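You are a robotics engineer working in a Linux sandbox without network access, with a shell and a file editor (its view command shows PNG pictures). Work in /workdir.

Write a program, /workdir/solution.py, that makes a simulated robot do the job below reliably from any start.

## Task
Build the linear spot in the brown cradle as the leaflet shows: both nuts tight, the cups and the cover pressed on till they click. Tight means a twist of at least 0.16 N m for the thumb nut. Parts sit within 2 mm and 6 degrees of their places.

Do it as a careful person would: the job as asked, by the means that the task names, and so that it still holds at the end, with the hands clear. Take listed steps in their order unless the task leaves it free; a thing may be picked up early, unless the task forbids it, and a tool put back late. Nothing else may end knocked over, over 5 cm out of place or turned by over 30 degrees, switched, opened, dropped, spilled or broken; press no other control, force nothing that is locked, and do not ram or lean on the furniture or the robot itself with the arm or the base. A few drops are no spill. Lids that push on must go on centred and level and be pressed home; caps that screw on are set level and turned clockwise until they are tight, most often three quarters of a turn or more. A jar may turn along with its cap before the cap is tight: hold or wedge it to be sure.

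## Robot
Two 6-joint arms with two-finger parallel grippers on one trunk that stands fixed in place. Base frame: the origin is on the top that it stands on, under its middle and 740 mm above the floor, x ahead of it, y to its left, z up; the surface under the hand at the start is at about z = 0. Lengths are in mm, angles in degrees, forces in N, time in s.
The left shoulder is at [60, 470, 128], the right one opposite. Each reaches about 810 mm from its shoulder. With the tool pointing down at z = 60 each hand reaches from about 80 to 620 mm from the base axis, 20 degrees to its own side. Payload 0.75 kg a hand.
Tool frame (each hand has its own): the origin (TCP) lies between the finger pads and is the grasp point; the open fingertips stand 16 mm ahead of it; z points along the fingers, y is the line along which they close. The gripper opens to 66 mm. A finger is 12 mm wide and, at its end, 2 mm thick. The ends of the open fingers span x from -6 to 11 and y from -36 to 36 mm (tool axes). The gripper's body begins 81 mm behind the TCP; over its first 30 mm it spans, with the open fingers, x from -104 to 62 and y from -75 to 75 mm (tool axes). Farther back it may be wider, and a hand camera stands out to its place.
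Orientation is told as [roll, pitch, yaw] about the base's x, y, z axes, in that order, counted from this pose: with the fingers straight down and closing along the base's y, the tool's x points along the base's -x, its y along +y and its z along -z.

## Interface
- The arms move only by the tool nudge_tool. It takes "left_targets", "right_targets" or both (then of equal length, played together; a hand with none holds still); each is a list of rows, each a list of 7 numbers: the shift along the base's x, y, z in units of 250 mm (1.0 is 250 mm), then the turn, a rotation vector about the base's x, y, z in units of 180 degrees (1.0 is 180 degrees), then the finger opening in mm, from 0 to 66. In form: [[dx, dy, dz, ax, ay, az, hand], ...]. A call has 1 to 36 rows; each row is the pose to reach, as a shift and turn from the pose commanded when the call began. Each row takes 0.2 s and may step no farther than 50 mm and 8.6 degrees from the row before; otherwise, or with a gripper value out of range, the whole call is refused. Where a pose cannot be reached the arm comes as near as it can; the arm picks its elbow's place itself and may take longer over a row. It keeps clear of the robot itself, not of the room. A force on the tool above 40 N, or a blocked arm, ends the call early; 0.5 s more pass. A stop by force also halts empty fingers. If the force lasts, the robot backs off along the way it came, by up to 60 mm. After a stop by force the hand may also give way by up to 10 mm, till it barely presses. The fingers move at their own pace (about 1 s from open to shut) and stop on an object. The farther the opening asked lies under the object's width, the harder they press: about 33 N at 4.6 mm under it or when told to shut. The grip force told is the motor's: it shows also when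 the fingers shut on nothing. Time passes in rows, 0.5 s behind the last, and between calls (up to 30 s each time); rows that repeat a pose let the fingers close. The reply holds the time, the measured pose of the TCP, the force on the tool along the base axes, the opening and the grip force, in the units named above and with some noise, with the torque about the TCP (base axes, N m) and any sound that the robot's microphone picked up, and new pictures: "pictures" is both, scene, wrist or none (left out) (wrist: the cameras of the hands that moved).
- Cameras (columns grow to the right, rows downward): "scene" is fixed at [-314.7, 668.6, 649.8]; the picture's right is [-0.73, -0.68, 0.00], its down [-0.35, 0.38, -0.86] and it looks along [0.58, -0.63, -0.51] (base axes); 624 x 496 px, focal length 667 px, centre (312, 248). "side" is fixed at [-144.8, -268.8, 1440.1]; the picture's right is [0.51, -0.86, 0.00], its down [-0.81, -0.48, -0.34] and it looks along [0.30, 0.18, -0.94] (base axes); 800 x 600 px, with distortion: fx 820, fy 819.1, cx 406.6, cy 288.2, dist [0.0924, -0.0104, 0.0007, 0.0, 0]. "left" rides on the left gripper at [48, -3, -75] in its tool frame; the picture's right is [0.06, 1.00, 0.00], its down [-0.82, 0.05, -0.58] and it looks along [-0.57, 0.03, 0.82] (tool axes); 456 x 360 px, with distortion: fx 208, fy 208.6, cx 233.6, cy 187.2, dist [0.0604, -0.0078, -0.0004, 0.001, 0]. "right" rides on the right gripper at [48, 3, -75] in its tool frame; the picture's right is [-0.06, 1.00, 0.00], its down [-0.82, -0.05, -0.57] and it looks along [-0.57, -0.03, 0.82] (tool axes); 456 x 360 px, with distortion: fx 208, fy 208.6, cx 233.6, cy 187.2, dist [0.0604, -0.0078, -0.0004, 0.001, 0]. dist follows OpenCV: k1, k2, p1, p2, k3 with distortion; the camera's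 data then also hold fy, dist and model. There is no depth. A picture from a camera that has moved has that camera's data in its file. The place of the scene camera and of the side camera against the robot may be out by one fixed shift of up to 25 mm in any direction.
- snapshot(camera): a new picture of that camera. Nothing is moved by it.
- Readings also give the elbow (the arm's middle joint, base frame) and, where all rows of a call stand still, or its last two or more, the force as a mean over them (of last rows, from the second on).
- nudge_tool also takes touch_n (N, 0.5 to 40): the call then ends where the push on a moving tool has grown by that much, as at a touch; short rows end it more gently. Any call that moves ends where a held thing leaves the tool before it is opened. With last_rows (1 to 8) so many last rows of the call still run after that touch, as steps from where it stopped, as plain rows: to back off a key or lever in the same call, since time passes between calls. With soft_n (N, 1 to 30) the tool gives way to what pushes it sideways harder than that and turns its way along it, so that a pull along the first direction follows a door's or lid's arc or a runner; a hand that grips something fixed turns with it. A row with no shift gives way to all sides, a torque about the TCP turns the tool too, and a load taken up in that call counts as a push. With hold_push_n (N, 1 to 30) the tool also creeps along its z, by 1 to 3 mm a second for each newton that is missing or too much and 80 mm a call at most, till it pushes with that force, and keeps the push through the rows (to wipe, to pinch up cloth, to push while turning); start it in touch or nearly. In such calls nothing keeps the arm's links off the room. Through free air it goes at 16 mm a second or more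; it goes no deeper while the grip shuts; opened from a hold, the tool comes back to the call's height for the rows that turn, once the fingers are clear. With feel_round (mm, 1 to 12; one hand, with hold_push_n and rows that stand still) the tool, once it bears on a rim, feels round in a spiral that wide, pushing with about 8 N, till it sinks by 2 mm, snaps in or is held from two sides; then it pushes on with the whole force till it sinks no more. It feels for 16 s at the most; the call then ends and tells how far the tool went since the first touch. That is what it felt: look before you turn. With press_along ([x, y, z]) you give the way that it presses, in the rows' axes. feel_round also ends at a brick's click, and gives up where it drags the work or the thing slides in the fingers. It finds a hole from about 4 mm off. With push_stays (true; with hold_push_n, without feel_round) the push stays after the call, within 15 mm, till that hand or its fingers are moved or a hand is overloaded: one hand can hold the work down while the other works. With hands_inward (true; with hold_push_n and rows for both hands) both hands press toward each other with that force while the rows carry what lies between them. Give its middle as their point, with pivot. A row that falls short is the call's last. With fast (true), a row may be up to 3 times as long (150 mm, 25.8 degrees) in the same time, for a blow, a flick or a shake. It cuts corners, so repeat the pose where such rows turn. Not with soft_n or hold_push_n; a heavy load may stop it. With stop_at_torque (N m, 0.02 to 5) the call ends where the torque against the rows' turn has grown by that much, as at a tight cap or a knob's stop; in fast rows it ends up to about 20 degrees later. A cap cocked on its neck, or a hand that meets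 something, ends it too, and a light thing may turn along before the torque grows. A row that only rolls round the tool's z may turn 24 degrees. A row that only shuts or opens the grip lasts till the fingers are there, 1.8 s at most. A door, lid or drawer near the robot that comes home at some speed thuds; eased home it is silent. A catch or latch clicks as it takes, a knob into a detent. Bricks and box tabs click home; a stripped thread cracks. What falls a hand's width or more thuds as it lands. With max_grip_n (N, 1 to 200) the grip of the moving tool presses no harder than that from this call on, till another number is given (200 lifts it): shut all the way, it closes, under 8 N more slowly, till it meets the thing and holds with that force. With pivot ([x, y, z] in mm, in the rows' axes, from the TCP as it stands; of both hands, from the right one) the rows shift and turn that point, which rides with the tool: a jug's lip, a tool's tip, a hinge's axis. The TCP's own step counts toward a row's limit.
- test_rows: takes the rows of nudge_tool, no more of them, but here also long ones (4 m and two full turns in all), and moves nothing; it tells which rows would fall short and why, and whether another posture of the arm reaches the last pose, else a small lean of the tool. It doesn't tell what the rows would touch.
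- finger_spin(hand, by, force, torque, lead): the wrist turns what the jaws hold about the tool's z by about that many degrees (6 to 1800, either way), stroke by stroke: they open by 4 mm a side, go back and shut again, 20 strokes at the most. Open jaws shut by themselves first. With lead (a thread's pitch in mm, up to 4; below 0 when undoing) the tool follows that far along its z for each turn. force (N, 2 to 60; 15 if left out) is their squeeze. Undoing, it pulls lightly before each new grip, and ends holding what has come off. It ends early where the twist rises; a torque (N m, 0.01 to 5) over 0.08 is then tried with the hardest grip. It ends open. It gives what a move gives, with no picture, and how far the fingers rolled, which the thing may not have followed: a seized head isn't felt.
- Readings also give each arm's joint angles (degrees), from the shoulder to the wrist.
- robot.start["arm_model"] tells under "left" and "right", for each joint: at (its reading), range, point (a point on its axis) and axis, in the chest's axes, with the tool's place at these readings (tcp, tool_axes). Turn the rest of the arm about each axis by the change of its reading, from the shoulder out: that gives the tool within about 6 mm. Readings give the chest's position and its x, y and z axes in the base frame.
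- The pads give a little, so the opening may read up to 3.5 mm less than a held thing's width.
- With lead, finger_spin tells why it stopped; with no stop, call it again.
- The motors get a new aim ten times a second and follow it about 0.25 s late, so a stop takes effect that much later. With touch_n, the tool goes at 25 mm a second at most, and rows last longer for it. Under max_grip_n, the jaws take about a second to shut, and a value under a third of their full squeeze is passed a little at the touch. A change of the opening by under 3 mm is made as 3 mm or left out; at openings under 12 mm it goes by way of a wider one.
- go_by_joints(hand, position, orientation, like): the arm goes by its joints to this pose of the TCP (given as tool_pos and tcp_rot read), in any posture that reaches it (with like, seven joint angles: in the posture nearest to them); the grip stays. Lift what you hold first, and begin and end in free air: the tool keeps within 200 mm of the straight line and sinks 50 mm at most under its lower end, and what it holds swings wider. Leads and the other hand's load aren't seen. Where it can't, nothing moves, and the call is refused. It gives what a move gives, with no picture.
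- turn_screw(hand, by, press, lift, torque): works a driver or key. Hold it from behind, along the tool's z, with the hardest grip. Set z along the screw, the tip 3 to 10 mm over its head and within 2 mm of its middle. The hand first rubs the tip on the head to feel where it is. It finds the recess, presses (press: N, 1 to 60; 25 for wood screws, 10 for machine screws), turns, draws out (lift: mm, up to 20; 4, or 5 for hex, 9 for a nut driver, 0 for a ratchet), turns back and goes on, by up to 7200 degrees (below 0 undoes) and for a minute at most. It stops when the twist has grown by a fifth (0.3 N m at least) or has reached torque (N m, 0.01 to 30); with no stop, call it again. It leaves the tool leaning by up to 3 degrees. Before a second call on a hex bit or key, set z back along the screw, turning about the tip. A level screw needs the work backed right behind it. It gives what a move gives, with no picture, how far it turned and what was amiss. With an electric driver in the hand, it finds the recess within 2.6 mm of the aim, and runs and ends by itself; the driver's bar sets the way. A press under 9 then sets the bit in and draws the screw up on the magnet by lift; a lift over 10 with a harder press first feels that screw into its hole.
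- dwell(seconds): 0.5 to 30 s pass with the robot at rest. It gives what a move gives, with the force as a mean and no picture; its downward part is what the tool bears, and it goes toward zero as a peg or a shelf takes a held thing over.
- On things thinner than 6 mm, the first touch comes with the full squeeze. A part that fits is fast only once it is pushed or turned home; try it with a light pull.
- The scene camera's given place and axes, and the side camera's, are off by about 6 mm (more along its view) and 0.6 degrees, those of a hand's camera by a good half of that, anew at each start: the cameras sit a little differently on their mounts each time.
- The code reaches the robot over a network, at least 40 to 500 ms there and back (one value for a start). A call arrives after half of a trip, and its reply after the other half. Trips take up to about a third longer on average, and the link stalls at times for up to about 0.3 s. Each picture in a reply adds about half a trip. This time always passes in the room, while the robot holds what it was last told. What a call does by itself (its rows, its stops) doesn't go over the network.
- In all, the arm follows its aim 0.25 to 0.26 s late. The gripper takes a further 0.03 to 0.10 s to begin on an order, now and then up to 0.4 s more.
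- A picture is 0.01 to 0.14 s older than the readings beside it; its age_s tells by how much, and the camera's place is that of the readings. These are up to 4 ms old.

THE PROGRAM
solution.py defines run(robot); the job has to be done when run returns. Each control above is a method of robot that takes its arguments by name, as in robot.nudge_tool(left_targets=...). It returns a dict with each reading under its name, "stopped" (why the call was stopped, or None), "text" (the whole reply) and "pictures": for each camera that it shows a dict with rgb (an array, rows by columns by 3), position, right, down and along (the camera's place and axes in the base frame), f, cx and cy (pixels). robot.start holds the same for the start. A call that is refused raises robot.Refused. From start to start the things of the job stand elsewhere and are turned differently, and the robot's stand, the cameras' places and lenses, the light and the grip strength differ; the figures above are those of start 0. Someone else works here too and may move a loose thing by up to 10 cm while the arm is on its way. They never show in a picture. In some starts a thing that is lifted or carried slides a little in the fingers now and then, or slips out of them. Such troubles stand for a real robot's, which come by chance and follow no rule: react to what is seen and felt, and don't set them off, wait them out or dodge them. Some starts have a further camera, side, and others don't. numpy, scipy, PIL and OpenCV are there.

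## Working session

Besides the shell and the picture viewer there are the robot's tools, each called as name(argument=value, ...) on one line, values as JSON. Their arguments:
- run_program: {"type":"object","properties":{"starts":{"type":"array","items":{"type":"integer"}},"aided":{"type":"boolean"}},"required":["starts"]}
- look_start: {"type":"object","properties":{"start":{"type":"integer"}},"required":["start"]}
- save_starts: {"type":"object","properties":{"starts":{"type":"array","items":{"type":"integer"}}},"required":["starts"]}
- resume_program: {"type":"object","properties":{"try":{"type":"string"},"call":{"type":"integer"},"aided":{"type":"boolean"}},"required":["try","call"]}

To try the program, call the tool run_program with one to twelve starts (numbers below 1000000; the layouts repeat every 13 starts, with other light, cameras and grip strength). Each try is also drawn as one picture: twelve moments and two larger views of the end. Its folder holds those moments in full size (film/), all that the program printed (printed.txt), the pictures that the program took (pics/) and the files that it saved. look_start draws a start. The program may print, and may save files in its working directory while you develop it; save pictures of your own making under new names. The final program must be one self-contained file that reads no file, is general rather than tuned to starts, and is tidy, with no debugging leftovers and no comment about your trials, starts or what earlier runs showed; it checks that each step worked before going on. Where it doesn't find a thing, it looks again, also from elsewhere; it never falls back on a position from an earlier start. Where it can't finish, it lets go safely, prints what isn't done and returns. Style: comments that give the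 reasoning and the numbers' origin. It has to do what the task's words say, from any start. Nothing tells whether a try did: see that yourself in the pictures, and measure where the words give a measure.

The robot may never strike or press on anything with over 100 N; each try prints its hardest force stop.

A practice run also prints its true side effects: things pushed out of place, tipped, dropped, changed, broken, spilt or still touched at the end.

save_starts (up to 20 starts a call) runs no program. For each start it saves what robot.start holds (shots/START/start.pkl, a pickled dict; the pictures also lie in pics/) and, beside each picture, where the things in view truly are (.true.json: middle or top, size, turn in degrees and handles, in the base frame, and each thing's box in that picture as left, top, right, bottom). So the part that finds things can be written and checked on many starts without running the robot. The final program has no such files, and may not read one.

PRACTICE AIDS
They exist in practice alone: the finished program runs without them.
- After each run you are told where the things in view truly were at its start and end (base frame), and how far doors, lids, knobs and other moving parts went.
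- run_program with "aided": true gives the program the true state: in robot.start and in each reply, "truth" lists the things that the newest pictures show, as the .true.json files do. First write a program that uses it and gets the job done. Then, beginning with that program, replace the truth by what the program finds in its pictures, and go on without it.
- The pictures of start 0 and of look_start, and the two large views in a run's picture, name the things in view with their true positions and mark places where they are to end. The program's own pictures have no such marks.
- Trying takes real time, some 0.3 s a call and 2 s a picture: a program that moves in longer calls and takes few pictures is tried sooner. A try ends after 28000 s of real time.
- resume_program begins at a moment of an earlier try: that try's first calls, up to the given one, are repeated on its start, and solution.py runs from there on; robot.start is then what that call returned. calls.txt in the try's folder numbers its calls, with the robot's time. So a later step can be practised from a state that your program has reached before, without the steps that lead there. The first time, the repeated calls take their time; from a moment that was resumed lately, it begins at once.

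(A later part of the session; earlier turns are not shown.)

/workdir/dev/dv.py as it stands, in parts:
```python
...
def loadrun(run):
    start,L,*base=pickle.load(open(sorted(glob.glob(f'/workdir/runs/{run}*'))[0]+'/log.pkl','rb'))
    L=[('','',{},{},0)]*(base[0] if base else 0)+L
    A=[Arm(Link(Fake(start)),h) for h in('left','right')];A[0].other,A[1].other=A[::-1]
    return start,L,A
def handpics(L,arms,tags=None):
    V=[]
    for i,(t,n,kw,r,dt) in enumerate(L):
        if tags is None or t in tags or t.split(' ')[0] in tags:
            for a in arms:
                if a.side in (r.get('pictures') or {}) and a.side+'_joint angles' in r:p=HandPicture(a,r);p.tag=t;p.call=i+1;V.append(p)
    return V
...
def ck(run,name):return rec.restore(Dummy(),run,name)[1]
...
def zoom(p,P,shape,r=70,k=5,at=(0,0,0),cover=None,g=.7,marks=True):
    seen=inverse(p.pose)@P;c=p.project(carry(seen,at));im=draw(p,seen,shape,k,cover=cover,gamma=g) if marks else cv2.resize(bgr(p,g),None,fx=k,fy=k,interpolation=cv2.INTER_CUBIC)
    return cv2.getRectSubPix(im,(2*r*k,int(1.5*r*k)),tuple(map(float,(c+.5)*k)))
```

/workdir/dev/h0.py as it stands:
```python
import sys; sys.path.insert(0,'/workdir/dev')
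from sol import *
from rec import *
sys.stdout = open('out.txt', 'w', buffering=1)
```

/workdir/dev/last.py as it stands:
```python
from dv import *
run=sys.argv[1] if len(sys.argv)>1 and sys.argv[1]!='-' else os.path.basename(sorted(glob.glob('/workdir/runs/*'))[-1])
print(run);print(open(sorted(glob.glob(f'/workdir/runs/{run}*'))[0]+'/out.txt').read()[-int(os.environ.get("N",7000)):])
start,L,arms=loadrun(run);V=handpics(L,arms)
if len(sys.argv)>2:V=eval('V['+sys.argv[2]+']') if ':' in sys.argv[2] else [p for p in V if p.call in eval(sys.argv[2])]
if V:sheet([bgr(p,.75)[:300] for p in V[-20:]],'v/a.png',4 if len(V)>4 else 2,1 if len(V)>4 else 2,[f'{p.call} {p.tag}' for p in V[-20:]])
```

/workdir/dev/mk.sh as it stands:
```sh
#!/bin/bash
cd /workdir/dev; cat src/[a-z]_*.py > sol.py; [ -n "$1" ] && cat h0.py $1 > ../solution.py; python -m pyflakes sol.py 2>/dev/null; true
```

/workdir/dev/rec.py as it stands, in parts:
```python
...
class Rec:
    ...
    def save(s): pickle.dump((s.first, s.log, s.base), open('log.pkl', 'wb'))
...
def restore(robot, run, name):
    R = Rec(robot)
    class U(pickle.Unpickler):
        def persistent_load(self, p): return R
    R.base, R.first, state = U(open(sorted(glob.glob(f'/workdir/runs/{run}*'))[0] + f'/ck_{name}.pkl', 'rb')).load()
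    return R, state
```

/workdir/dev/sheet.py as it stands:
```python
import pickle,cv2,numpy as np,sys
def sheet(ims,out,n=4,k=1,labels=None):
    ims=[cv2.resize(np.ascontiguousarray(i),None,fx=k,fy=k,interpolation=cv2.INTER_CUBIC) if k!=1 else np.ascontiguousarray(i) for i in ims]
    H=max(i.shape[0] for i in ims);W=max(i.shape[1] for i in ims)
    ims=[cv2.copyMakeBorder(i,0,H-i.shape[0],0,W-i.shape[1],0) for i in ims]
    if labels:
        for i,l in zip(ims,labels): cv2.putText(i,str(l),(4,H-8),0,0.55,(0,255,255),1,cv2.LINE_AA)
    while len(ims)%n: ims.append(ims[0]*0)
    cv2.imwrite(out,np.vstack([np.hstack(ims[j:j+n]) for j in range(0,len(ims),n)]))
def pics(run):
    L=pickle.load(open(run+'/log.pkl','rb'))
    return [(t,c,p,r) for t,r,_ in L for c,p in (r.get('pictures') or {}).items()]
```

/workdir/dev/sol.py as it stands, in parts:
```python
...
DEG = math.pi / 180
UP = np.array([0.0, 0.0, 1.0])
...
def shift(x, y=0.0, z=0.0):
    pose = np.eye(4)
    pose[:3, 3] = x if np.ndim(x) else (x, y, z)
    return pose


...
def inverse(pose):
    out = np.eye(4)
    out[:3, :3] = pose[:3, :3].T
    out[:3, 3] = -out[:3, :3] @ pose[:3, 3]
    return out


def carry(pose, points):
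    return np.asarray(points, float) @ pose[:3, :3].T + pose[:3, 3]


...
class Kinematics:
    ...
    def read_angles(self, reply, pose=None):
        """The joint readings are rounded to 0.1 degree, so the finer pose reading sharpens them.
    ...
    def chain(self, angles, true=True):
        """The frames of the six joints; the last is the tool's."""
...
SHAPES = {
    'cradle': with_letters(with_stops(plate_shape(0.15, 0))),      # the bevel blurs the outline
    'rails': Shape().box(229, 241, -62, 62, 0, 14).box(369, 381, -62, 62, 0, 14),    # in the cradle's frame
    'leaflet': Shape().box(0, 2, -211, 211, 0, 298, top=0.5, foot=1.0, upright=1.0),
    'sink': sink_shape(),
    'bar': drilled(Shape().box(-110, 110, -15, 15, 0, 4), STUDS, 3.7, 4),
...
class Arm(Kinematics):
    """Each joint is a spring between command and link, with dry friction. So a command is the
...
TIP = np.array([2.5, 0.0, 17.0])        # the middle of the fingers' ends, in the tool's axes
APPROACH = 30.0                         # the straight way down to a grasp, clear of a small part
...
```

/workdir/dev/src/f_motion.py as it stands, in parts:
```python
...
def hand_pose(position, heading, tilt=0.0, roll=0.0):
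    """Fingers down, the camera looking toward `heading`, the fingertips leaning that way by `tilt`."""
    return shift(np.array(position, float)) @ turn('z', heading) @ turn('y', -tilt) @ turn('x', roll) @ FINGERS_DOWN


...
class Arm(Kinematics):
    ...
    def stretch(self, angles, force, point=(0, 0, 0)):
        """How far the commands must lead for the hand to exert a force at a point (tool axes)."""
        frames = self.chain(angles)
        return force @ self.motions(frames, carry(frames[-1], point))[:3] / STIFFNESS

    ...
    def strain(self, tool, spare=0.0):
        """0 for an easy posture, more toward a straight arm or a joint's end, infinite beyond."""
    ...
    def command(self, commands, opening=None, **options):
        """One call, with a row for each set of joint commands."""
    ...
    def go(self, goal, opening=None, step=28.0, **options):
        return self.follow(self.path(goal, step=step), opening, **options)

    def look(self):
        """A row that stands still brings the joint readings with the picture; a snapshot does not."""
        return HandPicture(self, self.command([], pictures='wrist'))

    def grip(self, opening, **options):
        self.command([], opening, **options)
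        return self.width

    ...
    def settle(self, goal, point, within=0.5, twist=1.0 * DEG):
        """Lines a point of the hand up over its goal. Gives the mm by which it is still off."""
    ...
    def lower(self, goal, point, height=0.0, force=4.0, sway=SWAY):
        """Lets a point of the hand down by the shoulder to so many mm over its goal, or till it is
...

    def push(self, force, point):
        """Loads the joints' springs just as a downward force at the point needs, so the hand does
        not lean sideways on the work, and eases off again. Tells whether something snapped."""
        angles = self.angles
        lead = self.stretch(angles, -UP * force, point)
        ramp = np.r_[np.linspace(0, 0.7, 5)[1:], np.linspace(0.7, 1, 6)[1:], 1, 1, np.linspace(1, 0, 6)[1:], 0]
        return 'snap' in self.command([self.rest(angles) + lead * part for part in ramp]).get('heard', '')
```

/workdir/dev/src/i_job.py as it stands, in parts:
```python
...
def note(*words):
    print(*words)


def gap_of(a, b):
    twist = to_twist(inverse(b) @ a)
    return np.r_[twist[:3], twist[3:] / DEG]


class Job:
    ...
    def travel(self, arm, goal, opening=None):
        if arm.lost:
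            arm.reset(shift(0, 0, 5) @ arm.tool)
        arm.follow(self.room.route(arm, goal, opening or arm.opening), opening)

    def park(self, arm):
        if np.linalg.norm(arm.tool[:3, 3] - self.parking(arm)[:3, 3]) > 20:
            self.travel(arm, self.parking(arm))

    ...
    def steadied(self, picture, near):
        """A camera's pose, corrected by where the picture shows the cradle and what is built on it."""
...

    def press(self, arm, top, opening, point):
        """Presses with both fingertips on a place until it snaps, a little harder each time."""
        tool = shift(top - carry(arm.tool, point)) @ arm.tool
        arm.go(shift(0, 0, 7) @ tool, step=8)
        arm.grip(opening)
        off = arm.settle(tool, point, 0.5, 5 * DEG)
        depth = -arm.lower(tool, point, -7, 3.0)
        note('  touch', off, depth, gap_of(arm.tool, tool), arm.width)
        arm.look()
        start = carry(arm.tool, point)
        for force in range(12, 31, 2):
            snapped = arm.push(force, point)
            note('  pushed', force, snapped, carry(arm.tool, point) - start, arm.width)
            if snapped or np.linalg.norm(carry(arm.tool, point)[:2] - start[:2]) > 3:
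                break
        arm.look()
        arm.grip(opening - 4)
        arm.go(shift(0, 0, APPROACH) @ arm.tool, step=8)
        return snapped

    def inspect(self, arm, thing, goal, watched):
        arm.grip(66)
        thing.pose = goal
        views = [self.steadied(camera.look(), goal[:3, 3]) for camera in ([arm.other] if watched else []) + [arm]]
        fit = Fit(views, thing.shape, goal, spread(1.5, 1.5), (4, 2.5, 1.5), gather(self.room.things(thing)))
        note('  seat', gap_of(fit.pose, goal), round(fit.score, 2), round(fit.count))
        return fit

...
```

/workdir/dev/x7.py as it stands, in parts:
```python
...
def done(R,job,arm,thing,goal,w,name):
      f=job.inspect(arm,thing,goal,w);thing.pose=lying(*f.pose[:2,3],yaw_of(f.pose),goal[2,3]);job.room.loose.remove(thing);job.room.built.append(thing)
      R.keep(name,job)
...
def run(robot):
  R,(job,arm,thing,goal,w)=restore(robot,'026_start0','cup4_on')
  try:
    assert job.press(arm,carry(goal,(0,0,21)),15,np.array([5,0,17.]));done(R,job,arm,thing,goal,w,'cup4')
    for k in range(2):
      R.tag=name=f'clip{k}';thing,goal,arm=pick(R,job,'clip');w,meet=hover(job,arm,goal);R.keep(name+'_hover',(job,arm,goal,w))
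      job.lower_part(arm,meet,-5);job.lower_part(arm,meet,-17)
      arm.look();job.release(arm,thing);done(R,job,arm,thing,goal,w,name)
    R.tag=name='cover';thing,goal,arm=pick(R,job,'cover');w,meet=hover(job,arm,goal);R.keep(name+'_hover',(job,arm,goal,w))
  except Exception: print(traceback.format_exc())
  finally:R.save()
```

View /workdir/dev/v/a.png

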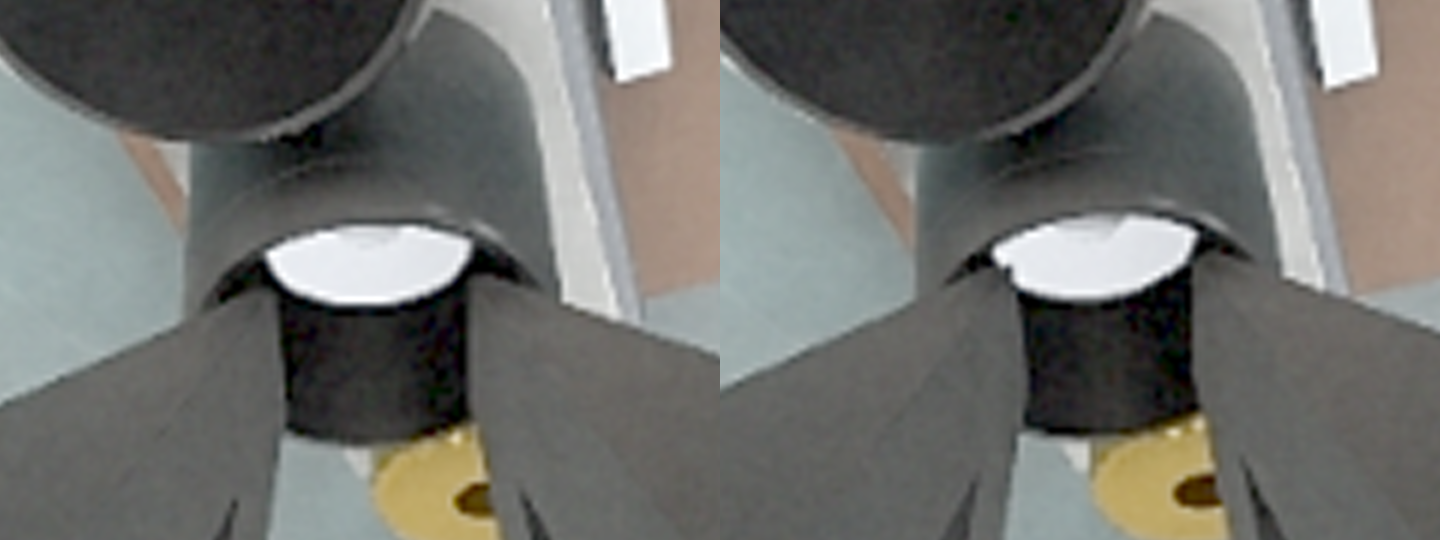

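```bash
cd /workdir/dev; python - <<'E'
s=open('src/f_motion.py').read()
a=s.index("    def push(self")
s=s[:a]+'''    def push(self, point, most):
        """Loads the joints' springs just as a downward force at the point needs, so the hand does
        not lean sideways on the work, by 3 N more each time. Tells whether something snapped."""
        angles, start = self.angles, carry(self.tool, point)
        rest, lead, before, snapped = self.rest(angles), self.stretch(angles, -UP, point), 0.0, False
        for force in np.arange(12, most + 1, 3):
            ramp = np.r_[np.linspace(before, force, 2 + int(force - before) // 2)[1:], force]
            snapped, before = 'snap' in self.command([rest + lead * part for part in ramp]).get('heard', ''), force
            note('  pushed', force, snapped, carry(self.tool, point) - start, self.width, self.link.reply[self.side + '_wrist_force'])
            if snapped or np.linalg.norm(carry(self.tool, point) - start) > 9:
                break
        self.command([rest + lead * part for part in np.linspace(before, 0, 7)[1:]])
        return snapped
'''
open('src/f_motion.py','w').write(s)
s=open('src/i_job.py').read()
a=s.index("    def press(self");b=s.index("    def inspect(self")
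s=s[:a]+'''    def press(self, top, opening, headings):
        """Presses with both fingertips on a place until it snaps. A leaning hand would bear on one
        side only, so the arm that can stand upright there does it."""
        options = [(arm.strain(shift(0, 0, APPROACH) @ tool, 2) + tilt, arm, tool)
                   for arm in self.arms for heading in headings for tilt in (3, 7, 11, 15)
                   for tool in [hand_pose(top, heading, tilt * DEG) @ shift(-TIP)]]
        _, arm, tool = min(options, key=lambda option: option[0])
        self.park(arm.other)
        self.travel(arm, shift(0, 0, APPROACH) @ tool, 66)
        picture, camera = self.steadied(arm.look(), top)
        tool = picture.pose @ inverse(camera) @ tool
        arm.go(shift(0, 0, 7) @ tool, opening, step=6)
        off = arm.settle(tool, TIP, 0.5, 5 * DEG)
        depth = -arm.lower(tool, TIP, -9, 3.0)
        note('  touch', arm.side, off, depth, gap_of(arm.tool, tool), arm.width, math.degrees(math.acos(-tool[2, 2])))
        arm.look()
        snapped = arm.push(TIP, 30)
        arm.look()
        arm.grip(opening - 4)
        arm.go(shift(0, 0, APPROACH) @ arm.tool, step=8)
        return arm if snapped else None

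'''+s[b:]
open('src/i_job.py','w').write(s)
s=open('x7.py').read()
s=s.replace("assert job.press(arm,carry(goal,(0,0,21)),15,np.array([5,0,17.]));done(R,job,arm,thing,goal,w,'cup4')","thing.pose=goal;arm=job.press(carry(goal,(0,0,21)),15,np.arange(0,360,15)*DEG);done(R,job,arm,thing,goal,False,'cup4')")
open('x7.py','w').write(s)
E
./mk.sh x7.py
```

```text
(no output)
```

resume_program(try="026_start0", call=1018)

```text
start 0: the program ran to its end; ended at 2552 s after 23 calls; force stops 0; side effects: none; picture: runs/033_start0/film.png
truly, at the start (base frame, mm): heat sink middle [77.0, 219.0, 27.0], turned 77.0 degrees; copper bar middle [220.0, 327.0, 2.0], turned -98.0 degrees; led strip middle [362.0, 295.0, 15.0], turned -90.0 degrees; lens carrier middle [450.0, 237.0, 4.0], turned 155.0 degrees; spring clip middle [563.0, -363.0, 8.0], turned 99.0 degrees; spring clip middle [292.0, -386.0, 8.0], turned -79.0 degrees; cell lens middle [113.0, -3.0, 8.0], turned -161.0 degrees; cell lens middle [256.0, -12.0, 8.0], turned -151.0 degrees; cell lens middle [467.0, -465.0, 8.0], turned 14.0 degrees; cell lens middle [462.0, 24.0, 8.0], turned -163.0 degrees; thumb nut middle [268.0, 160.0, 7.0], turned 98.0 degrees; thumb nut middle [434.0, 72.0, 7.0], turned 114.0 degrees; glare cup middle [491.0, -43.0, 10.0], turned -69.0 degrees; glare cup middle [385.0, -164.0, 10.0], turned -94.0 degrees; glare cup middle [219.0, -342.0, 10.0], turned 174.0 degrees; glare cup middle [325.0, -279.0, 10.0], turned 169.0 degrees
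truly, at the end (base frame, mm): heat sink middle [330.0, -10.0, 37.0], turned 90.0 degrees; copper bar middle [330.0, -11.0, 42.0], turned -90.0 degrees; led strip middle [330.0, -10.0, 45.0], turned -90.0 degrees; lens carrier middle [330.0, -10.0, 50.0], turned 90.0 degrees; spring clip middle [563.0, -363.0, 8.0], turned 99.0 degrees; spring clip middle [292.0, -386.0, 8.0], turned -79.0 degrees; cell lens middle [330.0, -11.0, 55.0], turned 118.0 degrees; cell lens middle [330.0, 54.0, 55.0], turned 50.0 degrees; cell lens middle [330.0, -43.0, 55.0], turned -77.0 degrees; cell lens middle [330.0, 21.0, 55.0], turned 108.0 degrees; thumb nut middle [330.0, 88.0, 61.0], turned 134.0 degrees; thumb nut middle [330.0, -108.0, 61.0], turned 86.0 degrees; glare cup middle [330.0, 54.0, 65.0], turned -48.0 degrees; glare cup middle [330.0, -10.0, 64.0], turned 16.0 degrees; glare cup middle [330.0, -74.0, 64.0], turned -69.0 degrees; glare cup middle [330.0, -42.0, 64.0], turned -80.0 degrees
```

```bash
cd /workdir/dev; N=9000 python last.py
```

```text
033_start0
   steadied left [-0.62  0.4  -0.3  -0.22 -0.29  0.17] 0.77 630
  touch left 0.3252676359912747 -0.670910453027247 [-0.04 -1.49 -0.66 -0.56  0.14  0.17] 14.5 3.2950063779647873
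  pushed 12 False [-1.61  0.05 -1.28] 14.9 [-1.8, -0.6, 6.6]
  pushed 15 False [-2.14 -0.15 -1.07] 14.5 [-1.2, 1.4, 11.1]
  pushed 18 False [-2.15 -0.23 -1.16] 14.5 [-0.6, 0.3, 12.9]
  pushed 21 False [-2.08 -0.77 -1.46] 14.5 [1.1, -2.6, 16.6]
  pushed 24 False [-2.09 -0.85 -1.65] 14.2 [1.8, -4.0, 20.4]
  pushed 27 False [-2.2  -0.62 -1.42] 14.5 [-0.8, 0.3, 22.2]
  pushed 30 False [-2.2  -0.62 -1.51] 14.5 [0.5, -0.7, 24.5]
Traceback (most recent call last):
  File "solution.py", line 26, in run
    thing.pose=goal;arm=job.press(carry(goal,(0,0,21)),15,np.arange(0,360,15)*DEG);done(R,job,arm,thing,goal,False,'cup4')
                                                                                   ~~~~^^^^^^^^^^^^^^^^^^^^^^^^^^^^^^^^^^^
  File "solution.py", line 20, in done
    f=job.inspect(arm,thing,goal,w);thing.pose=lying(*f.pose[:2,3],yaw_of(f.pose),goal[2,3]);job.room.loose.remove(thing);job.room.built.append(thing)
  File "/workdir/dev/sol.py", line 1578, in inspect
    arm.grip(66)
    ^^^^^^^^
AttributeError: 'NoneType' object has no attribute 'grip'
```

```bash
cd /workdir/dev; cat > t.py <<'E'
from dv import *
st=ck('026_start0','cup4_on');job,arm,thing,goal,w=st;arm=job.arms[0]
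start,L,_=loadrun('033_start0');V=handpics(L,job.arms)
for i,(t,n,kw,r,dt) in enumerate(L):
    if r: a=arm.read_angles(r);print(i+1,a/DEG,carry(arm.chain(a)[-1],TIP)-carry(goal,(0,0,21)),r[arm.side+'_wrist_force'],r[arm.side+'_grip_width'],r[arm.side+'_gripper_force'])
print(arm.chain(a)[-1])
sheet([zoom(p,goal,SHAPES['cup'],50,5,(0,0,15),marks=m,g=.5) for m in (0,1) for p in V],'v/a.png',3)
E
python t.py
```

```text
1019 [ -1.29 -20.09 118.21   4.07  82.11   1.98] [-22.95 420.24  97.98] [-0.5, 0.6, -0.7] 29.4 0.0
1020 [-59.53  29.18  68.88   6.8   80.89 -56.55] [-2.02 -0.09 29.48] [-0.5, 0.3, -2.6] 66.0 0.0
1021 [-59.52  29.17  68.87   6.8   80.89 -56.55] [-1.93 -0.08 29.57] [-1.3, 1.2, -1.4] 66.0 0.1
1022 [-59.4   29.69  72.5    6.81  76.81 -56.93] [-2.15  2.04  6.39] [-1.9, 3.3, -1.4] 14.5 0.1
1023 [-59.42  29.67  72.48   6.96  76.29 -56.76] [-0.76  0.4   6.75] [-0.2, -1.8, -0.1] 14.5 0.1
1024 [-59.4   29.63  72.47   6.89  76.25 -56.74] [-0.7   0.19  7.1 ] [0.4, -0.3, -0.7] 14.5 0.0
1025 [-59.4   29.6   72.46   6.95  76.2  -56.9 ] [-0.38  0.07  7.45] [0.4, 0.7, -0.6] 14.5 0.0
1026 [-59.37  30.15  72.46   7.03  76.17 -56.92] [-0.13  0.67  2.64] [-1.0, 3.1, 0.2] 14.5 0.0
1027 [-59.37  30.48  72.34   6.76  76.07 -56.89] [-0.63 -0.42  0.4 ] [-1.4, 2.9, 1.9] 14.5 0.5
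1028 [-59.46  30.53  72.3    6.85  76.   -56.8 ] [-0.78 -1.02  0.2 ] [-0.4, -0.6, 4.9] 14.5 0.3
1029 [-59.46  30.51  72.3    6.9   76.01 -56.81] [-0.66 -0.92  0.37] [0.9, -3.4, 2.8] 14.5 0.4
1030 [-59.48  30.5   72.31   6.93  76.   -56.82] [-0.63 -0.93  0.38] [1.8, -3.3, 1.6] 14.5 0.6
1031 [-59.54  30.66  72.29   6.71  76.22 -56.82] [-2.24 -0.88 -0.9 ] [-1.8, -0.6, 6.6] 14.9 0.8
1032 [-59.6   30.65  72.26   6.72  76.29 -56.8 ] [-2.77 -1.07 -0.69] [-1.2, 1.4, 11.1] 14.5 0.3
1033 [-59.61  30.66  72.26   6.72  76.27 -56.81] [-2.77 -1.16 -0.78] [-0.6, 0.3, 12.9] 14.5 0.3
1034 [-59.64  30.68  72.29   6.72  76.1  -56.83] [-2.7  -1.7  -1.08] [1.1, -2.6, 16.6] 14.5 0.1
1035 [-59.63  30.6   72.46   6.7   75.88 -56.83] [-2.71 -1.78 -1.27] [1.8, -4.0, 20.4] 14.2 0.1
1036 [-59.59  30.6   72.41   6.61  76.01 -56.74] [-2.83 -1.54 -1.04] [-0.8, 0.3, 22.2] 14.5 0.1
1037 [-59.59  30.61  72.41   6.61  76.   -56.74] [-2.83 -1.54 -1.13] [0.5, -0.7, 24.5] 14.5 0.1
1038 [-59.62  30.64  72.13   6.89  76.3  -56.73] [-1.98 -1.35  0.11] [-0.1, -1.0, 1.8] 14.5 0.2
1039 [-59.61  30.64  72.1    6.9   76.3  -56.72] [-1.8  -1.42  0.29] [-0.3, -0.3, 0.1] 14.5 0.2
1040 [-59.58  30.58  72.15   6.86  76.02 -56.71] [-1.3 -2.1  0.5] [1.4, -3.8, 0.6] 10.6 0.0
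1041 [-59.58  29.49  68.03   6.83  81.07 -56.35] [-0.69 -2.77 31.25] [0.8, -2.5, 1.0] 10.6 0.1
[[ -1.     0.     0.06 331.4 ]
 [  0.     1.     0.    47.43]
 [ -0.06   0.    -1.   122.97]
 [  0.     0.     0.     1.  ]]
```

View /workdir/dev/v/a.png

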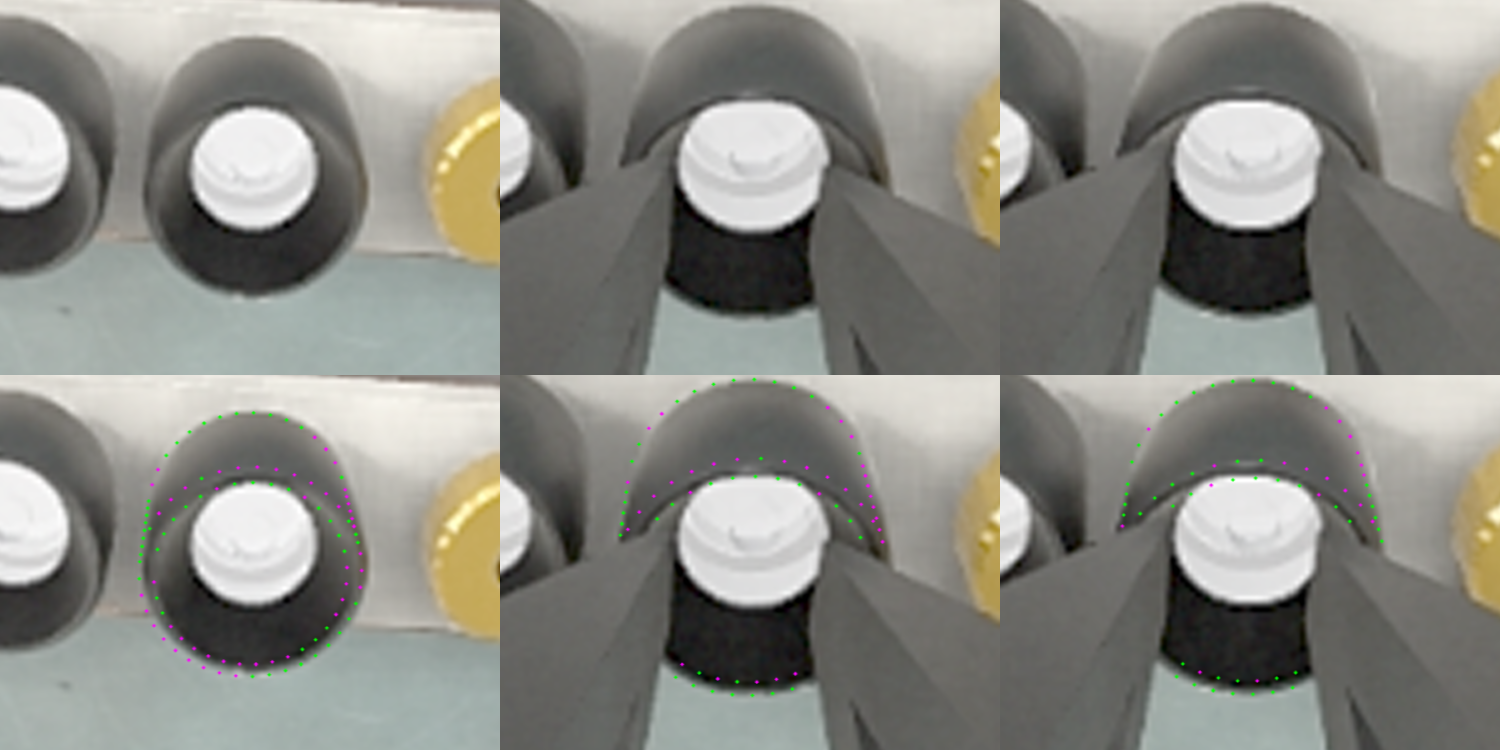

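```bash
cd /workdir/dev; grep -h "pushed\|touch" ../runs/026_start0/out.txt ../runs/027_start0/out.txt | cut -c1-110 | tail -42; cat > x9.py <<'E'
import sol
def run(robot):
  R,(job,arm,thing,goal,w)=restore(robot,'026_start0','cup4_on')
  try:
    thing.pose=goal;sol.TIP[0]=0.5;push=Arm.push
    Arm.push=lambda s,p,m:push(s,p,39)
    for op in (15,19,22):
      if job.press(carry(goal,(0,0,21)),op,np.arange(0,360,15)*DEG):break
  except Exception: print(traceback.format_exc())
  finally:R.save()
E
./mk.sh x9.py
```

```text
  touch -1.3438240944783786 [-0.99 -0.38  1.54 -0.3   0.46  0.04] 15.8
  pushed 12 False [-1.07 -0.33  1.14 -0.28  0.51 -0.28] 15.8
  pushed 14 False [-0.61  0.19  1.26 -0.34  0.72 -0.47] 15.8
  pushed 16 False [-0.55  0.53  1.08 -0.33  0.76 -0.59] 15.8
  pushed 18 False [-1.03  0.54  1.18 -0.43  0.81 -0.79] 15.8
  pushed 20 True [-0.24  0.52  2.39 -0.45  1.16 -1.04] 15.8
  touch -1.6270115926989916 [-0.94  0.12  1.78 -0.13 -0.12  0.12] 15.8
  pushed 12 False [-1.5   0.03  1.43 -0.17 -0.21 -0.01] 15.5
  pushed 14 False [-1.5   0.02  1.46 -0.18 -0.13 -0.41] 15.5
  pushed 16 False [-1.72  0.06  1.5  -0.27  0.05 -0.61] 15.5
  pushed 18 False [-1.71  0.05  1.3  -0.31  0.21 -0.81] 15.5
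  pushed 20 False [-1.8   0.13  1.81 -0.32  0.3  -0.88] 15.5
  pushed 22 True [-0.31  0.09  2.26 -0.37  0.74 -1.19] 15.8
  touch -2.445365315250484 [ 0.15  0.85  2.49  0.03  0.1  -0.06] 15.5
  pushed 12 False [ 0.21  1.13  2.04  0.12  0.1  -0.12] 15.2
  pushed 14 False [ 0.44  1.32  1.98  0.22  0.18 -0.23] 15.2
  pushed 16 False [ 0.53  1.46  2.03  0.31  0.27 -0.29] 15.2
  pushed 18 False [ 0.5   1.55  3.06  0.45  0.3  -0.47] 14.5
  pushed 20 True [ 1.84  1.41  3.39  0.52  0.7  -0.57] 14.5
  touch 0.6485768872281312 [-1.38 -3.75 -0.13  0.37 -0.38  0.28] 16.2
  pushed 12 False [-2.82 -3.88 -0.87  0.31 -0.64  0.56] 15.8
  pushed 14 False [-2.5  -4.1  -0.48  0.19 -0.63  0.74] 15.8
  pushed 16 False [-2.07 -3.57 -0.79  0.08 -0.55  0.86] 15.8
  pushed 18 False [-1.79 -4.05 -0.7   0.09 -0.56  1.03] 15.8
  pushed 20 False [-1.95 -3.66 -1.38  0.16 -0.58  1.16] 15.8
  pushed 22 False [ 4.63 -4.26  7.73 -0.01  0.45  1.56] 15.8
  pushed 24 False [ 4.68 -4.7   8.16  0.05  0.32  1.96] 15.8
  pushed 26 False [ 4.66 -4.31  8.27 -0.11  0.33  2.17] 15.8
  pushed 28 False [ 6.2  -3.56  8.68 -0.38  0.73  2.53] 15.8
  pushed 30 False [ 6.16 -4.7   7.46 -0.19  0.68  2.7 ] 15.8
```

resume_program(try="026_start0", call=1018)

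```text
start 0: the program ran to its end; ended at 2544 s after 20 calls; force stops 0; side effects: none; picture: runs/034_start0/film.png
truly, at the start (base frame, mm): heat sink middle [77.0, 219.0, 27.0], turned 77.0 degrees; copper bar middle [220.0, 327.0, 2.0], turned -98.0 degrees; led strip middle [362.0, 295.0, 15.0], turned -90.0 degrees; lens carrier middle [450.0, 237.0, 4.0], turned 155.0 degrees; spring clip middle [563.0, -363.0, 8.0], turned 99.0 degrees; spring clip middle [292.0, -386.0, 8.0], turned -79.0 degrees; cell lens middle [113.0, -3.0, 8.0], turned -161.0 degrees; cell lens middle [256.0, -12.0, 8.0], turned -151.0 degrees; cell lens middle [467.0, -465.0, 8.0], turned 14.0 degrees; cell lens middle [462.0, 24.0, 8.0], turned -163.0 degrees; thumb nut middle [268.0, 160.0, 7.0], turned 98.0 degrees; thumb nut middle [434.0, 72.0, 7.0], turned 114.0 degrees; glare cup middle [491.0, -43.0, 10.0], turned -69.0 degrees; glare cup middle [385.0, -164.0, 10.0], turned -94.0 degrees; glare cup middle [219.0, -342.0, 10.0], turned 174.0 degrees; glare cup middle [325.0, -279.0, 10.0], turned 169.0 degrees
truly, at the end (base frame, mm): heat sink middle [330.0, -10.0, 37.0], turned 90.0 degrees; copper bar middle [330.0, -11.0, 42.0], turned -90.0 degrees; led strip middle [330.0, -11.0, 45.0], turned -90.0 degrees; lens carrier middle [330.0, -11.0, 50.0], turned 90.0 degrees; spring clip middle [563.0, -363.0, 8.0], turned 99.0 degrees; spring clip middle [292.0, -386.0, 8.0], turned -79.0 degrees; cell lens middle [330.0, -11.0, 55.0], turned 118.0 degrees; cell lens middle [330.0, 54.0, 55.0], turned 50.0 degrees; cell lens middle [330.0, -43.0, 55.0], turned -77.0 degrees; cell lens middle [330.0, 21.0, 55.0], turned 108.0 degrees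; thumb nut middle [330.0, 88.0, 61.0], turned 134.0 degrees; thumb nut middle [330.0, -108.0, 61.0], turned 86.0 degrees; glare cup middle [330.0, 53.0, 64.0], turned -42.0 degrees; glare cup middle [330.0, -11.0, 64.0], turned 16.0 degrees; glare cup middle [330.0, -75.0, 64.0], turned -69.0 degrees; glare cup middle [330.0, -43.0, 64.0], turned -80.0 degrees
```

```bash
cd /workdir/dev; N=9000 python last.py
```

```text
034_start0
   steadied left [-0.63  0.36 -0.32 -0.24 -0.27  0.14] 0.79 628
  touch left 0.4011602755811959 -0.6983241367251765 [-0.23 -0.28 -0.69 -0.84  0.16  0.12] 14.5 3.2798500091825793
  pushed 12 False [-1.09  0.41 -0.48] 14.5 [-1.2, -0.8, 8.8]
  pushed 15 False [-2.28  0.53 -0.82] 14.5 [0.6, -0.8, 13.0]
  pushed 18 False [-2.16  0.5  -0.9 ] 14.5 [-1.3, 0.7, 14.9]
  pushed 21 False [-2.17  0.5  -0.91] 14.5 [-0.6, 1.1, 17.3]
  pushed 24 False [-2.17  0.6  -0.95] 14.5 [1.5, -0.7, 21.3]
  # 1034 {'heard': 'snap'}
  pushed 27 True [-0.56  0.3  -1.58] 14.5 [2.7, -3.9, 24.0]
```

```bash
cd /workdir/dev; cat > x9.py <<'E'
def run(robot):
  R,(job,arm,thing,goal,w)=restore(robot,'026_start0','cup4_on')
  try:
    thing.pose=goal;top=carry(goal,(0,0,21));job.park(arm);arm=job.arms[0];T=np.array([2.5,0,17.])
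    tool=hand_pose(top,0,3*DEG)@shift(-T);job.travel(arm,shift(0,0,30)@tool,66);pic,cam=job.steadied(arm.look(),top);top=carry(pic.pose@inverse(cam),top)
    for op in (22,18,14,10):
      for tilt,x in ((0,2.5),(5,2.5),(10,2.5),(5,0),(5,5),(15,-3),(-6,7)):
        P=np.array([x,0,17.]);tool=hand_pose(top,0,tilt*DEG)@shift(-P)
        arm.go(shift(0,0,7)@tool,op,step=4);off=arm.settle(tool,P,.4,5*DEG);h=arm.lower(tool,P,-9,1.0,.8);p0=carry(arm.tool,P)-top
        a=arm.angles;rest,lead=arm.rest(a),arm.stretch(a,-UP,P);r=arm.command([rest+lead*f for f in (3,5,7,9,10,11,11,11)]);p1=carry(arm.tool,P)-top
        print(op,tilt,x,'touch',p0,'moved',p1-p0,r['left_wrist_force'],r.get('heard'))
        arm.command([rest+lead*f for f in (8,4,0)]);arm.grip(max(0,op-4));arm.go(shift(0,0,10)@arm.tool,step=4)
  except Exception: print(traceback.format_exc())
  finally:R.save()
E
./mk.sh x9.py
```

```text
(no output)
```

resume_program(try="026_start0", call=1018)

```text
start 0: the program ran to its end; ended at 3463 s after 387 calls; force stops 0; side effects: none; picture: runs/035_start0/film.png
truly, at the start (base frame, mm): heat sink middle [77.0, 219.0, 27.0], turned 77.0 degrees; copper bar middle [220.0, 327.0, 2.0], turned -98.0 degrees; led strip middle [362.0, 295.0, 15.0], turned -90.0 degrees; lens carrier middle [450.0, 237.0, 4.0], turned 155.0 degrees; spring clip middle [563.0, -363.0, 8.0], turned 99.0 degrees; spring clip middle [292.0, -386.0, 8.0], turned -79.0 degrees; cell lens middle [113.0, -3.0, 8.0], turned -161.0 degrees; cell lens middle [256.0, -12.0, 8.0], turned -151.0 degrees; cell lens middle [467.0, -465.0, 8.0], turned 14.0 degrees; cell lens middle [462.0, 24.0, 8.0], turned -163.0 degrees; thumb nut middle [268.0, 160.0, 7.0],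 turned 98.0 degrees; thumb nut middle [434.0, 72.0, 7.0], turned 114.0 degrees; glare cup middle [491.0, -43.0, 10.0], turned -69.0 degrees; glare cup middle [385.0, -164.0, 10.0], turned -94.0 degrees; glare cup middle [219.0, -342.0, 10.0], turned 174.0 degrees; glare cup middle [325.0, -279.0, 10.0], turned 169.0 degrees
truly, at the end (base frame, mm): heat sink middle [330.0, -10.0, 37.0], turned 90.0 degrees; copper bar middle [330.0, -11.0, 42.0], turned -90.0 degrees; led strip middle [330.0, -10.0, 45.0], turned -90.0 degrees; lens carrier middle [330.0, -10.0, 50.0], turned 90.0 degrees; spring clip middle [563.0, -363.0, 8.0], turned 99.0 degrees; spring clip middle [292.0, -386.0, 8.0], turned -79.0 degrees; cell lens middle [330.0, -11.0, 55.0], turned 118.0 degrees; cell lens middle [330.0, -75.0, 55.0], turned 165.0 degrees; cell lens middle [331.0, 53.0, 55.0], turned 50.0 degrees; cell lens middle [330.0, -43.0, 55.0], turned -77.0 degrees; cell lens middle [330.0, 21.0, 55.0], turned 108.0 degrees; thumb nut middle [330.0, 88.0, 61.0], turned 134.0 degrees; thumb nut middle [330.0, -108.0, 61.0], turned 87.0 degrees; glare cup middle [331.0, 53.0, 65.0], turned -150.0 degrees; glare cup middle [330.0, -10.0, 64.0], turned 16.0 degrees; glare cup middle [330.0, -74.0, 64.0], turned -70.0 degrees
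```

```bash
cd /workdir/dev; N=9000 python last.py
```

```text
035_start0
   steadied left [-0.6   0.34 -0.33 -0.25 -0.26  0.16] 0.77 634
22 0 2.5 touch [0.4  0.07 0.54] moved [-0.01  0.41 -0.18] [0.4, -2.4, 10.1] None
22 5 2.5 touch [-0.02  0.48  1.14] moved [-1.13  0.37 -0.66] [-0.9, 0.9, 7.3] None
22 10 2.5 touch [-0.98 -0.3   1.29] moved [-1.67  0.17 -0.86] [-0.8, -0.7, 8.1] None
22 5 0 touch [-0.09 -0.34  0.69] moved [-1.28  0.68 -0.25] [-1.0, 1.1, 7.0] None
22 5 5 touch [ 0.15 -0.06  0.8 ] moved [-0.54  0.87 -0.04] [-1.6, 1.9, 6.4] None
22 15 -3 touch [ 0.36 -0.4   1.88] moved [-0.79  0.29 -0.36] [1.9, -2.9, 9.3] None
22 -6 7 touch [ 0.32 -0.75  0.96] moved [-0.3   0.8   0.05] [-3.4, 3.0, 6.7] None
18 0 2.5 touch [ 0.3  -0.15  0.46] moved [-0.45  0.57 -0.19] [-0.8, 0.3, 9.0] None
18 5 2.5 touch [-0.06 -0.51  0.89] moved [-1.53  0.84 -0.47] [-1.3, 1.8, 6.3] None
18 10 2.5 touch [-0.26 -0.29  1.36] moved [-2.24  0.92 -0.81] [-1.5, 2.9, 8.1] None
18 5 0 touch [-0.15 -0.32  0.95] moved [-1.58  0.76 -0.44] [-1.5, 2.1, 6.6] None
18 5 5 touch [ 0.09 -1.2   0.57] moved [-0.98  0.62 -0.19] [-0.6, 2.0, 6.6] None
18 15 -3 touch [ 0.51 -0.59  2.7 ] moved [-1.49  0.43 -1.09] [-0.5, 0.0, 8.4] None
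18 -6 7 touch [-0.05 -0.47  1.57] moved [ 0.52  0.27 -0.37] [-0.9, -0.4, 5.9] None
14 0 2.5 touch [ 0.27  0.55 -4.14] moved [-0.07  0.31 -0.41] [-0.8, 3.7, 7.8] None
14 5 2.5 touch [-0.06 -0.76  0.84] moved [-2.92 -0.66 -1.2 ] [-2.1, 1.4, 7.6] None
14 10 2.5 touch [-1.24 -1.66  0.97] moved [-1.26  0.   -0.82] [-1.1, 1.7, 6.5] None
14 5 0 touch [-0.72 -2.36  0.31] moved [-0.84  0.04 -0.17] [-0.3, -0.3, 6.7] None
14 5 5 touch [-0.45 -0.94 -3.66] moved [-0.41  1.19 -0.39] [-0.2, -0.8, 7.6] None
14 15 -3 touch [ 0.78 -1.37  3.09] moved [-2.89  0.54 -1.1 ] [-0.7, 1.1, 8.4] None
14 -6 7 touch [1.21 1.01 0.78] moved [ 0.17  1.03 -0.63] [-2.2, 2.1, 7.9] None
10 0 2.5 touch [ 0.39  0.72 -6.89] moved [-0.    0.44 -0.29] [-0.4, 1.5, 6.9] None
10 5 2.5 touch [ 0.86  0.35 -6.76] moved [-0.23  0.23 -0.32] [-0.3, 0.9, 8.3] None
10 10 2.5 touch [ 0.73  0.43 -7.23] moved [ 0.02  0.37 -0.28] [0.0, 0.8, 8.5] None
10 5 0 touch [ 2.42  0.92 -5.69] moved [ 0.21 -0.01 -0.71] [-0.4, 1.7, 7.7] None
10 5 5 touch [-1.18  0.67 -6.83] moved [-0.11  0.07 -0.18] [-1.1, 2.6, 7.3] None
10 15 -3 touch [-0.14 -0.84  2.99] moved [-1.95  0.26 -0.96] [-0.3, 1.5, 10.5] None
10 -6 7 touch [-1.75 -0.81 -5.8 ] moved [-0.08  0.43  0.02] [-2.7, 3.9, 7.4] None
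```

```bash
cd /workdir/dev
sed -i 's/(0,0,21)),15,np/(0,0,21)),11,np/' x7.py; ./mk.sh x7.py
```

```text
(no output)
```

resume_program(try="026_start0", call=1018)

```text
start 0: the program ran to its end; ended at 2820 s after 143 calls; force stops 0; side effects: ls cover is still touched; picture: runs/036_start0/film.png
truly, at the start (base frame, mm): heat sink middle [77.0, 219.0, 27.0], turned 77.0 degrees; copper bar middle [220.0, 327.0, 2.0], turned -98.0 degrees; led strip middle [362.0, 295.0, 15.0], turned -90.0 degrees; lens carrier middle [450.0, 237.0, 4.0], turned 155.0 degrees; spring clip middle [563.0, -363.0, 8.0], turned 99.0 degrees; spring clip middle [292.0, -386.0, 8.0], turned -79.0 degrees; cell lens middle [113.0, -3.0, 8.0], turned -161.0 degrees; cell lens middle [256.0, -12.0, 8.0], turned -151.0 degrees; cell lens middle [467.0, -465.0, 8.0], turned 14.0 degrees; cell lens middle [462.0, 24.0, 8.0], turned -163.0 degrees; thumb nut middle [268.0, 160.0, 7.0], turned 98.0 degrees; thumb nut middle [434.0, 72.0, 7.0], turned 114.0 degrees; glare cup middle [491.0, -43.0, 10.0], turned -69.0 degrees; glare cup middle [385.0, -164.0, 10.0], turned -94.0 degrees; glare cup middle [219.0, -342.0, 10.0], turned 174.0 degrees; glare cup middle [325.0, -279.0, 10.0], turned 169.0 degrees
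truly, at the end (base frame, mm): heat sink middle [330.0, -10.0, 37.0], turned 90.0 degrees; copper bar middle [330.0, -11.0, 42.0], turned -90.0 degrees; led strip middle [330.0, -11.0, 45.0], turned -90.0 degrees; lens carrier middle [330.0, -11.0, 50.0], turned 90.0 degrees; spring clip middle [330.0, 130.0, 33.0], turned 90.0 degrees; spring clip middle [329.0, -151.0, 33.0], turned -90.0 degrees; cell lens middle [330.0, -11.0, 55.0], turned 118.0 degrees; cell lens middle [330.0, -44.0, 55.0], turned -77.0 degrees; cell lens middle [330.0, 21.0, 55.0], turned 108.0 degrees; thumb nut middle [330.0, 88.0, 61.0], turned 134.0 degrees; thumb nut middle [330.0, -108.0, 61.0], turned 86.0 degrees; glare cup middle [330.0, 53.0, 64.0], turned -54.0 degrees; glare cup middle [330.0, -11.0, 64.0], turned 16.0 degrees; glare cup middle [330.0, -75.0, 64.0], turned -69.0 degrees; glare cup middle [330.0, -43.0, 64.0], turned -81.0 degrees; glare cup middle [330.0, 21.0, 64.0], turned 50.0 degrees
```

```bash
cd /workdir/dev; N=9000 python last.py
```

```text
036_start0
   steadied left [-0.62  0.38 -0.34 -0.25 -0.27  0.17] 0.77 630
  touch left 1.1277391268749803 6.174523488789632 [-0.33  0.33  6.22 -1.43  0.61 -0.05] 10.9 3.2751188470096544
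  pushed 12 False [-0.02  0.12 -0.16] 10.9 [-1.5, 1.2, 7.2]
  pushed 15 False [-0.15  0.08 -0.47] 10.9 [0.1, -0.8, 12.1]
  pushed 18 False [-0.34 -0.02 -0.59] 10.9 [-0.1, -0.1, 13.4]
  pushed 21 False [-0.26  0.21 -1.08] 10.6 [2.4, -3.1, 17.5]
  # 1043 {'heard': 'snap'}
  pushed 24 True [-0.11  0.04 -2.08] 10.6 [1.9, -3.6, 20.5]
   steadied left [-0.6   0.59 -0.43 -0.29 -0.26  0.21] 0.75 594
  seat [-0.14  0.5  -0.29  0.25  0.15 -0.03] 0.76 60
CHECKPOINT cup4 1049
clip 1049 2577 right 0.6511444601730052 [ 286.75 -375.     -0.08] [ 328.53 -139.95   24.  ] tilt 4.999999999999992 9.0
  refit clip [-0.11 -0.1  -0.21  0.03  0.13  0.75] 1.0 54
  refit clip [-0.02  0.06 -0.07  0.05  0.09  0.11] 0.99 57
  at grasp [-0.66 -0.23  0.71 -1.04 -0.11 -0.01]
  width 21.4
  in hand [-0.21  0.19 -0.02  0.1   0.06  0.14] 1.0 36 21.4
  lifted [-0.02 -0.03 -0.16 -0.03  0.22 -0.05]
  in hand [-0.04  0.03  0.04 -0.06  0.23 -0.16] 1.0 36 21.4
  in hand [ 0.16 -0.09  0.29  0.08  0.32 -0.25] 1.0 36 21.4
   steadied right [-1.04  1.07 -0.03 -0.31 -0.04 -0.04] 0.78 303
   alone [ 1.19  1.03  0.05 -0.12  0.07  0.11] 0.99 36
  measured [ 1.19  1.03  0.04 -0.11  0.08  0.12] 0.99 off [ 1.87  1.32  6.07 -0.14 -0.06  0.02]
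  settled 1073 [-0.16  0.14 -0.  ]
   steadied right [-0.74  0.71  0.27 -0.04 -0.05 -0.08] 0.76 302
   alone [-0.21 -0.27  0.06  0.04 -0.07 -0.01] 1.0 36
  measured [-0.22 -0.27  0.05  0.04 -0.07 -0.02] 1.0 off [-1.19  0.78  7.22 -0.26  0.56  0.03]
  settled 1074 [ 0.12 -0.15  0.01]
CHECKPOINT clip0_hover 1074
  lowered to -5 1079 [ 0.53 -0.17 -5.17 -1.22 -0.69 -0.05] [-0.4, -0.4, -0.2]
  lowered to -17 1085 [  0.4   -0.05 -13.62  -1.79  -1.47  -0.09] [2.0, 2.2, 2.3]
   steadied right [-0.43  0.6  -0.14 -0.08 -0.35  0.  ] 0.77 458
  seat [ 0.06 -0.13  1.41 -0.5   0.9  -0.32] 1.0 49
CHECKPOINT clip0 1091
clip 1091 2670 right 15.553587901964573 [ 562.44 -380.45    0.03] [330.27 114.44  24.  ] tilt 29.00000000000001 9.0
  refit clip [ 0.35  0.13  0.01 -0.11 -0.22  0.01] 1.0 60
  refit clip [ 0.03 -0.02  0.05  0.01 -0.12 -0.22] 0.98 62
  at grasp [ 0.29  0.83  0.57 -0.81  0.05  0.27]
  width 21.4
  in hand [ 0.11  1.4   0.17 -0.01  0.02 -0.4 ] 1.0 40 21.4
  lifted [-0.01  0.23 -0.26 -0.01 -0.    0.01]
  in hand [ 0.22 -0.02 -0.03  0.04 -0.4  -0.09] 1.0 40 21.4
  in hand [ 0.13  0.09 -0.17  0.31  0.23 -0.21] 1.0 40 21.4
  watch [-154.61   60.93   94.55]
   steadied left [ 0.12 -0.17 -0.02  0.05  0.01 -0.03] 0.83 196
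   steadied right [-0.15 -0.01 -0.04  0.05 -0.02 -0.02] 0.43 95
   alone [-0.7   0.13 -0.08 -0.02  0.01  0.17] 1.0 9
   alone [ 0.3  -0.17 -0.   -0.13 -0.43  0.09] 1.0 33
  measured [ 1.03 -0.16 -0.39 -0.09 -0.61  0.15] 0.92 off [ 0.1   0.79  6.38  0.04 -0.4   0.61]
  settled 1112 [-0.45 -0.17 -0.04]
   steadied left [ 0.06 -0.05 -0.04  0.02  0.02  0.02] 0.87 210
   steadied right [-0.34 -0.28  0.27  0.06 -0.05 -0.01] 0.41 99
   alone [ 0.08 -0.16  0.19  0.04  0.01  0.02] 0.56 9
   alone [-0.08 -0.18 -0.11  0.04 -0.06  0.  ] 1.0 33
  measured [-0.19 -0.19 -0.04  0.05 -0.07  0.01] 0.9 off [ 0.88 -1.2   7.46 -0.16 -0.72  0.05]
  settled 1117 [-0.13 -0.28 -0.03]
CHECKPOINT clip1_hover 1117
  lowered to -5 1122 [ 0.83  0.74 -4.69  0.51  0.05  0.15] [-1.3, -0.6, -0.7]
  lowered to -17 1127 [ 1.7   0.54 -5.89  0.73 -0.06  0.07] [3.7, 7.4, 2.8]
   steadied left [-0.27 -0.35  0.38  0.04 -0.02 -0.05] 0.79 185
   steadied right [-0.52 -0.29  0.16  0.14  0.02 -0.05] 0.61 108
  seat [-0.82  0.26  0.39  0.41  0.31  0.43] 0.97 35
CHECKPOINT clip1 1134
cover 1134 2761 right 0.47051909231948463 [ 436.94 -308.2     0.35] [329.4  -12.75  37.  ] tilt 4.999999999999992 9.0
  refit cover [-0.31 -0.08  0.5  -0.01  0.09 -0.02] 0.99 265
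  refit cover [ 0.09  0.02 -0.34 -0.05 -0.03  0.02] 0.98 262
  at grasp [ 0.65  1.81 -0.33 -1.43  0.39 -0.04]
  width 42.2
  in hand [-0.14  2.23  0.36  0.1  -0.01 -0.19] 0.99 253 42.2
  lifted [-0.01  0.16 -0.2  -0.05  0.11 -0.27]
  in hand [-0.02  0.02  0.01 -0.    0.   -0.  ] 0.99 252 42.2
  in hand [-0.01 -0.04  0.01 -0.06  0.01  0.01] 1.0 252 42.2
  watch [-154.61   60.93   94.55]
   steadied left [-0.32 -0.15  0.04  0.16 -0.06 -0.1 ] 0.88 280
   steadied right [0. 0. 0. 0. 0. 0.] 0.0 0
   alone [ 0.8   0.57 -0.14  0.31  0.13  0.12] 0.96 110
   alone [-0.02  0.07  0.03  0.13  0.01  0.01] 0.99 253
  measured [ 0.15  0.12 -0.21  0.17 -0.05  0.01] 0.95 off [ 1.42 -0.17  5.49  0.06 -0.07  0.14]
  settled 1158 [-0.7  -0.54 -0.1 ]
   steadied left [-0.17 -0.37  0.19  0.19 -0.05 -0.14] 0.9 283
   steadied right [0. 0. 0. 0. 0. 0.] 0.0 0
   alone [ 0.38  0.15 -0.15  0.05  0.23  0.19] 0.97 110
   alone [-0.15 -0.01  0.22  0.04  0.05  0.01] 0.99 253
  measured [-0.02  0.06  0.02  0.1  -0.01  0.01] 0.89 off [ 0.98 -1.05  6.04 -0.05 -0.04  0.11]
  settled 1161 [-0.29  0.04 -0.16]
CHECKPOINT cover_hover 1161
```

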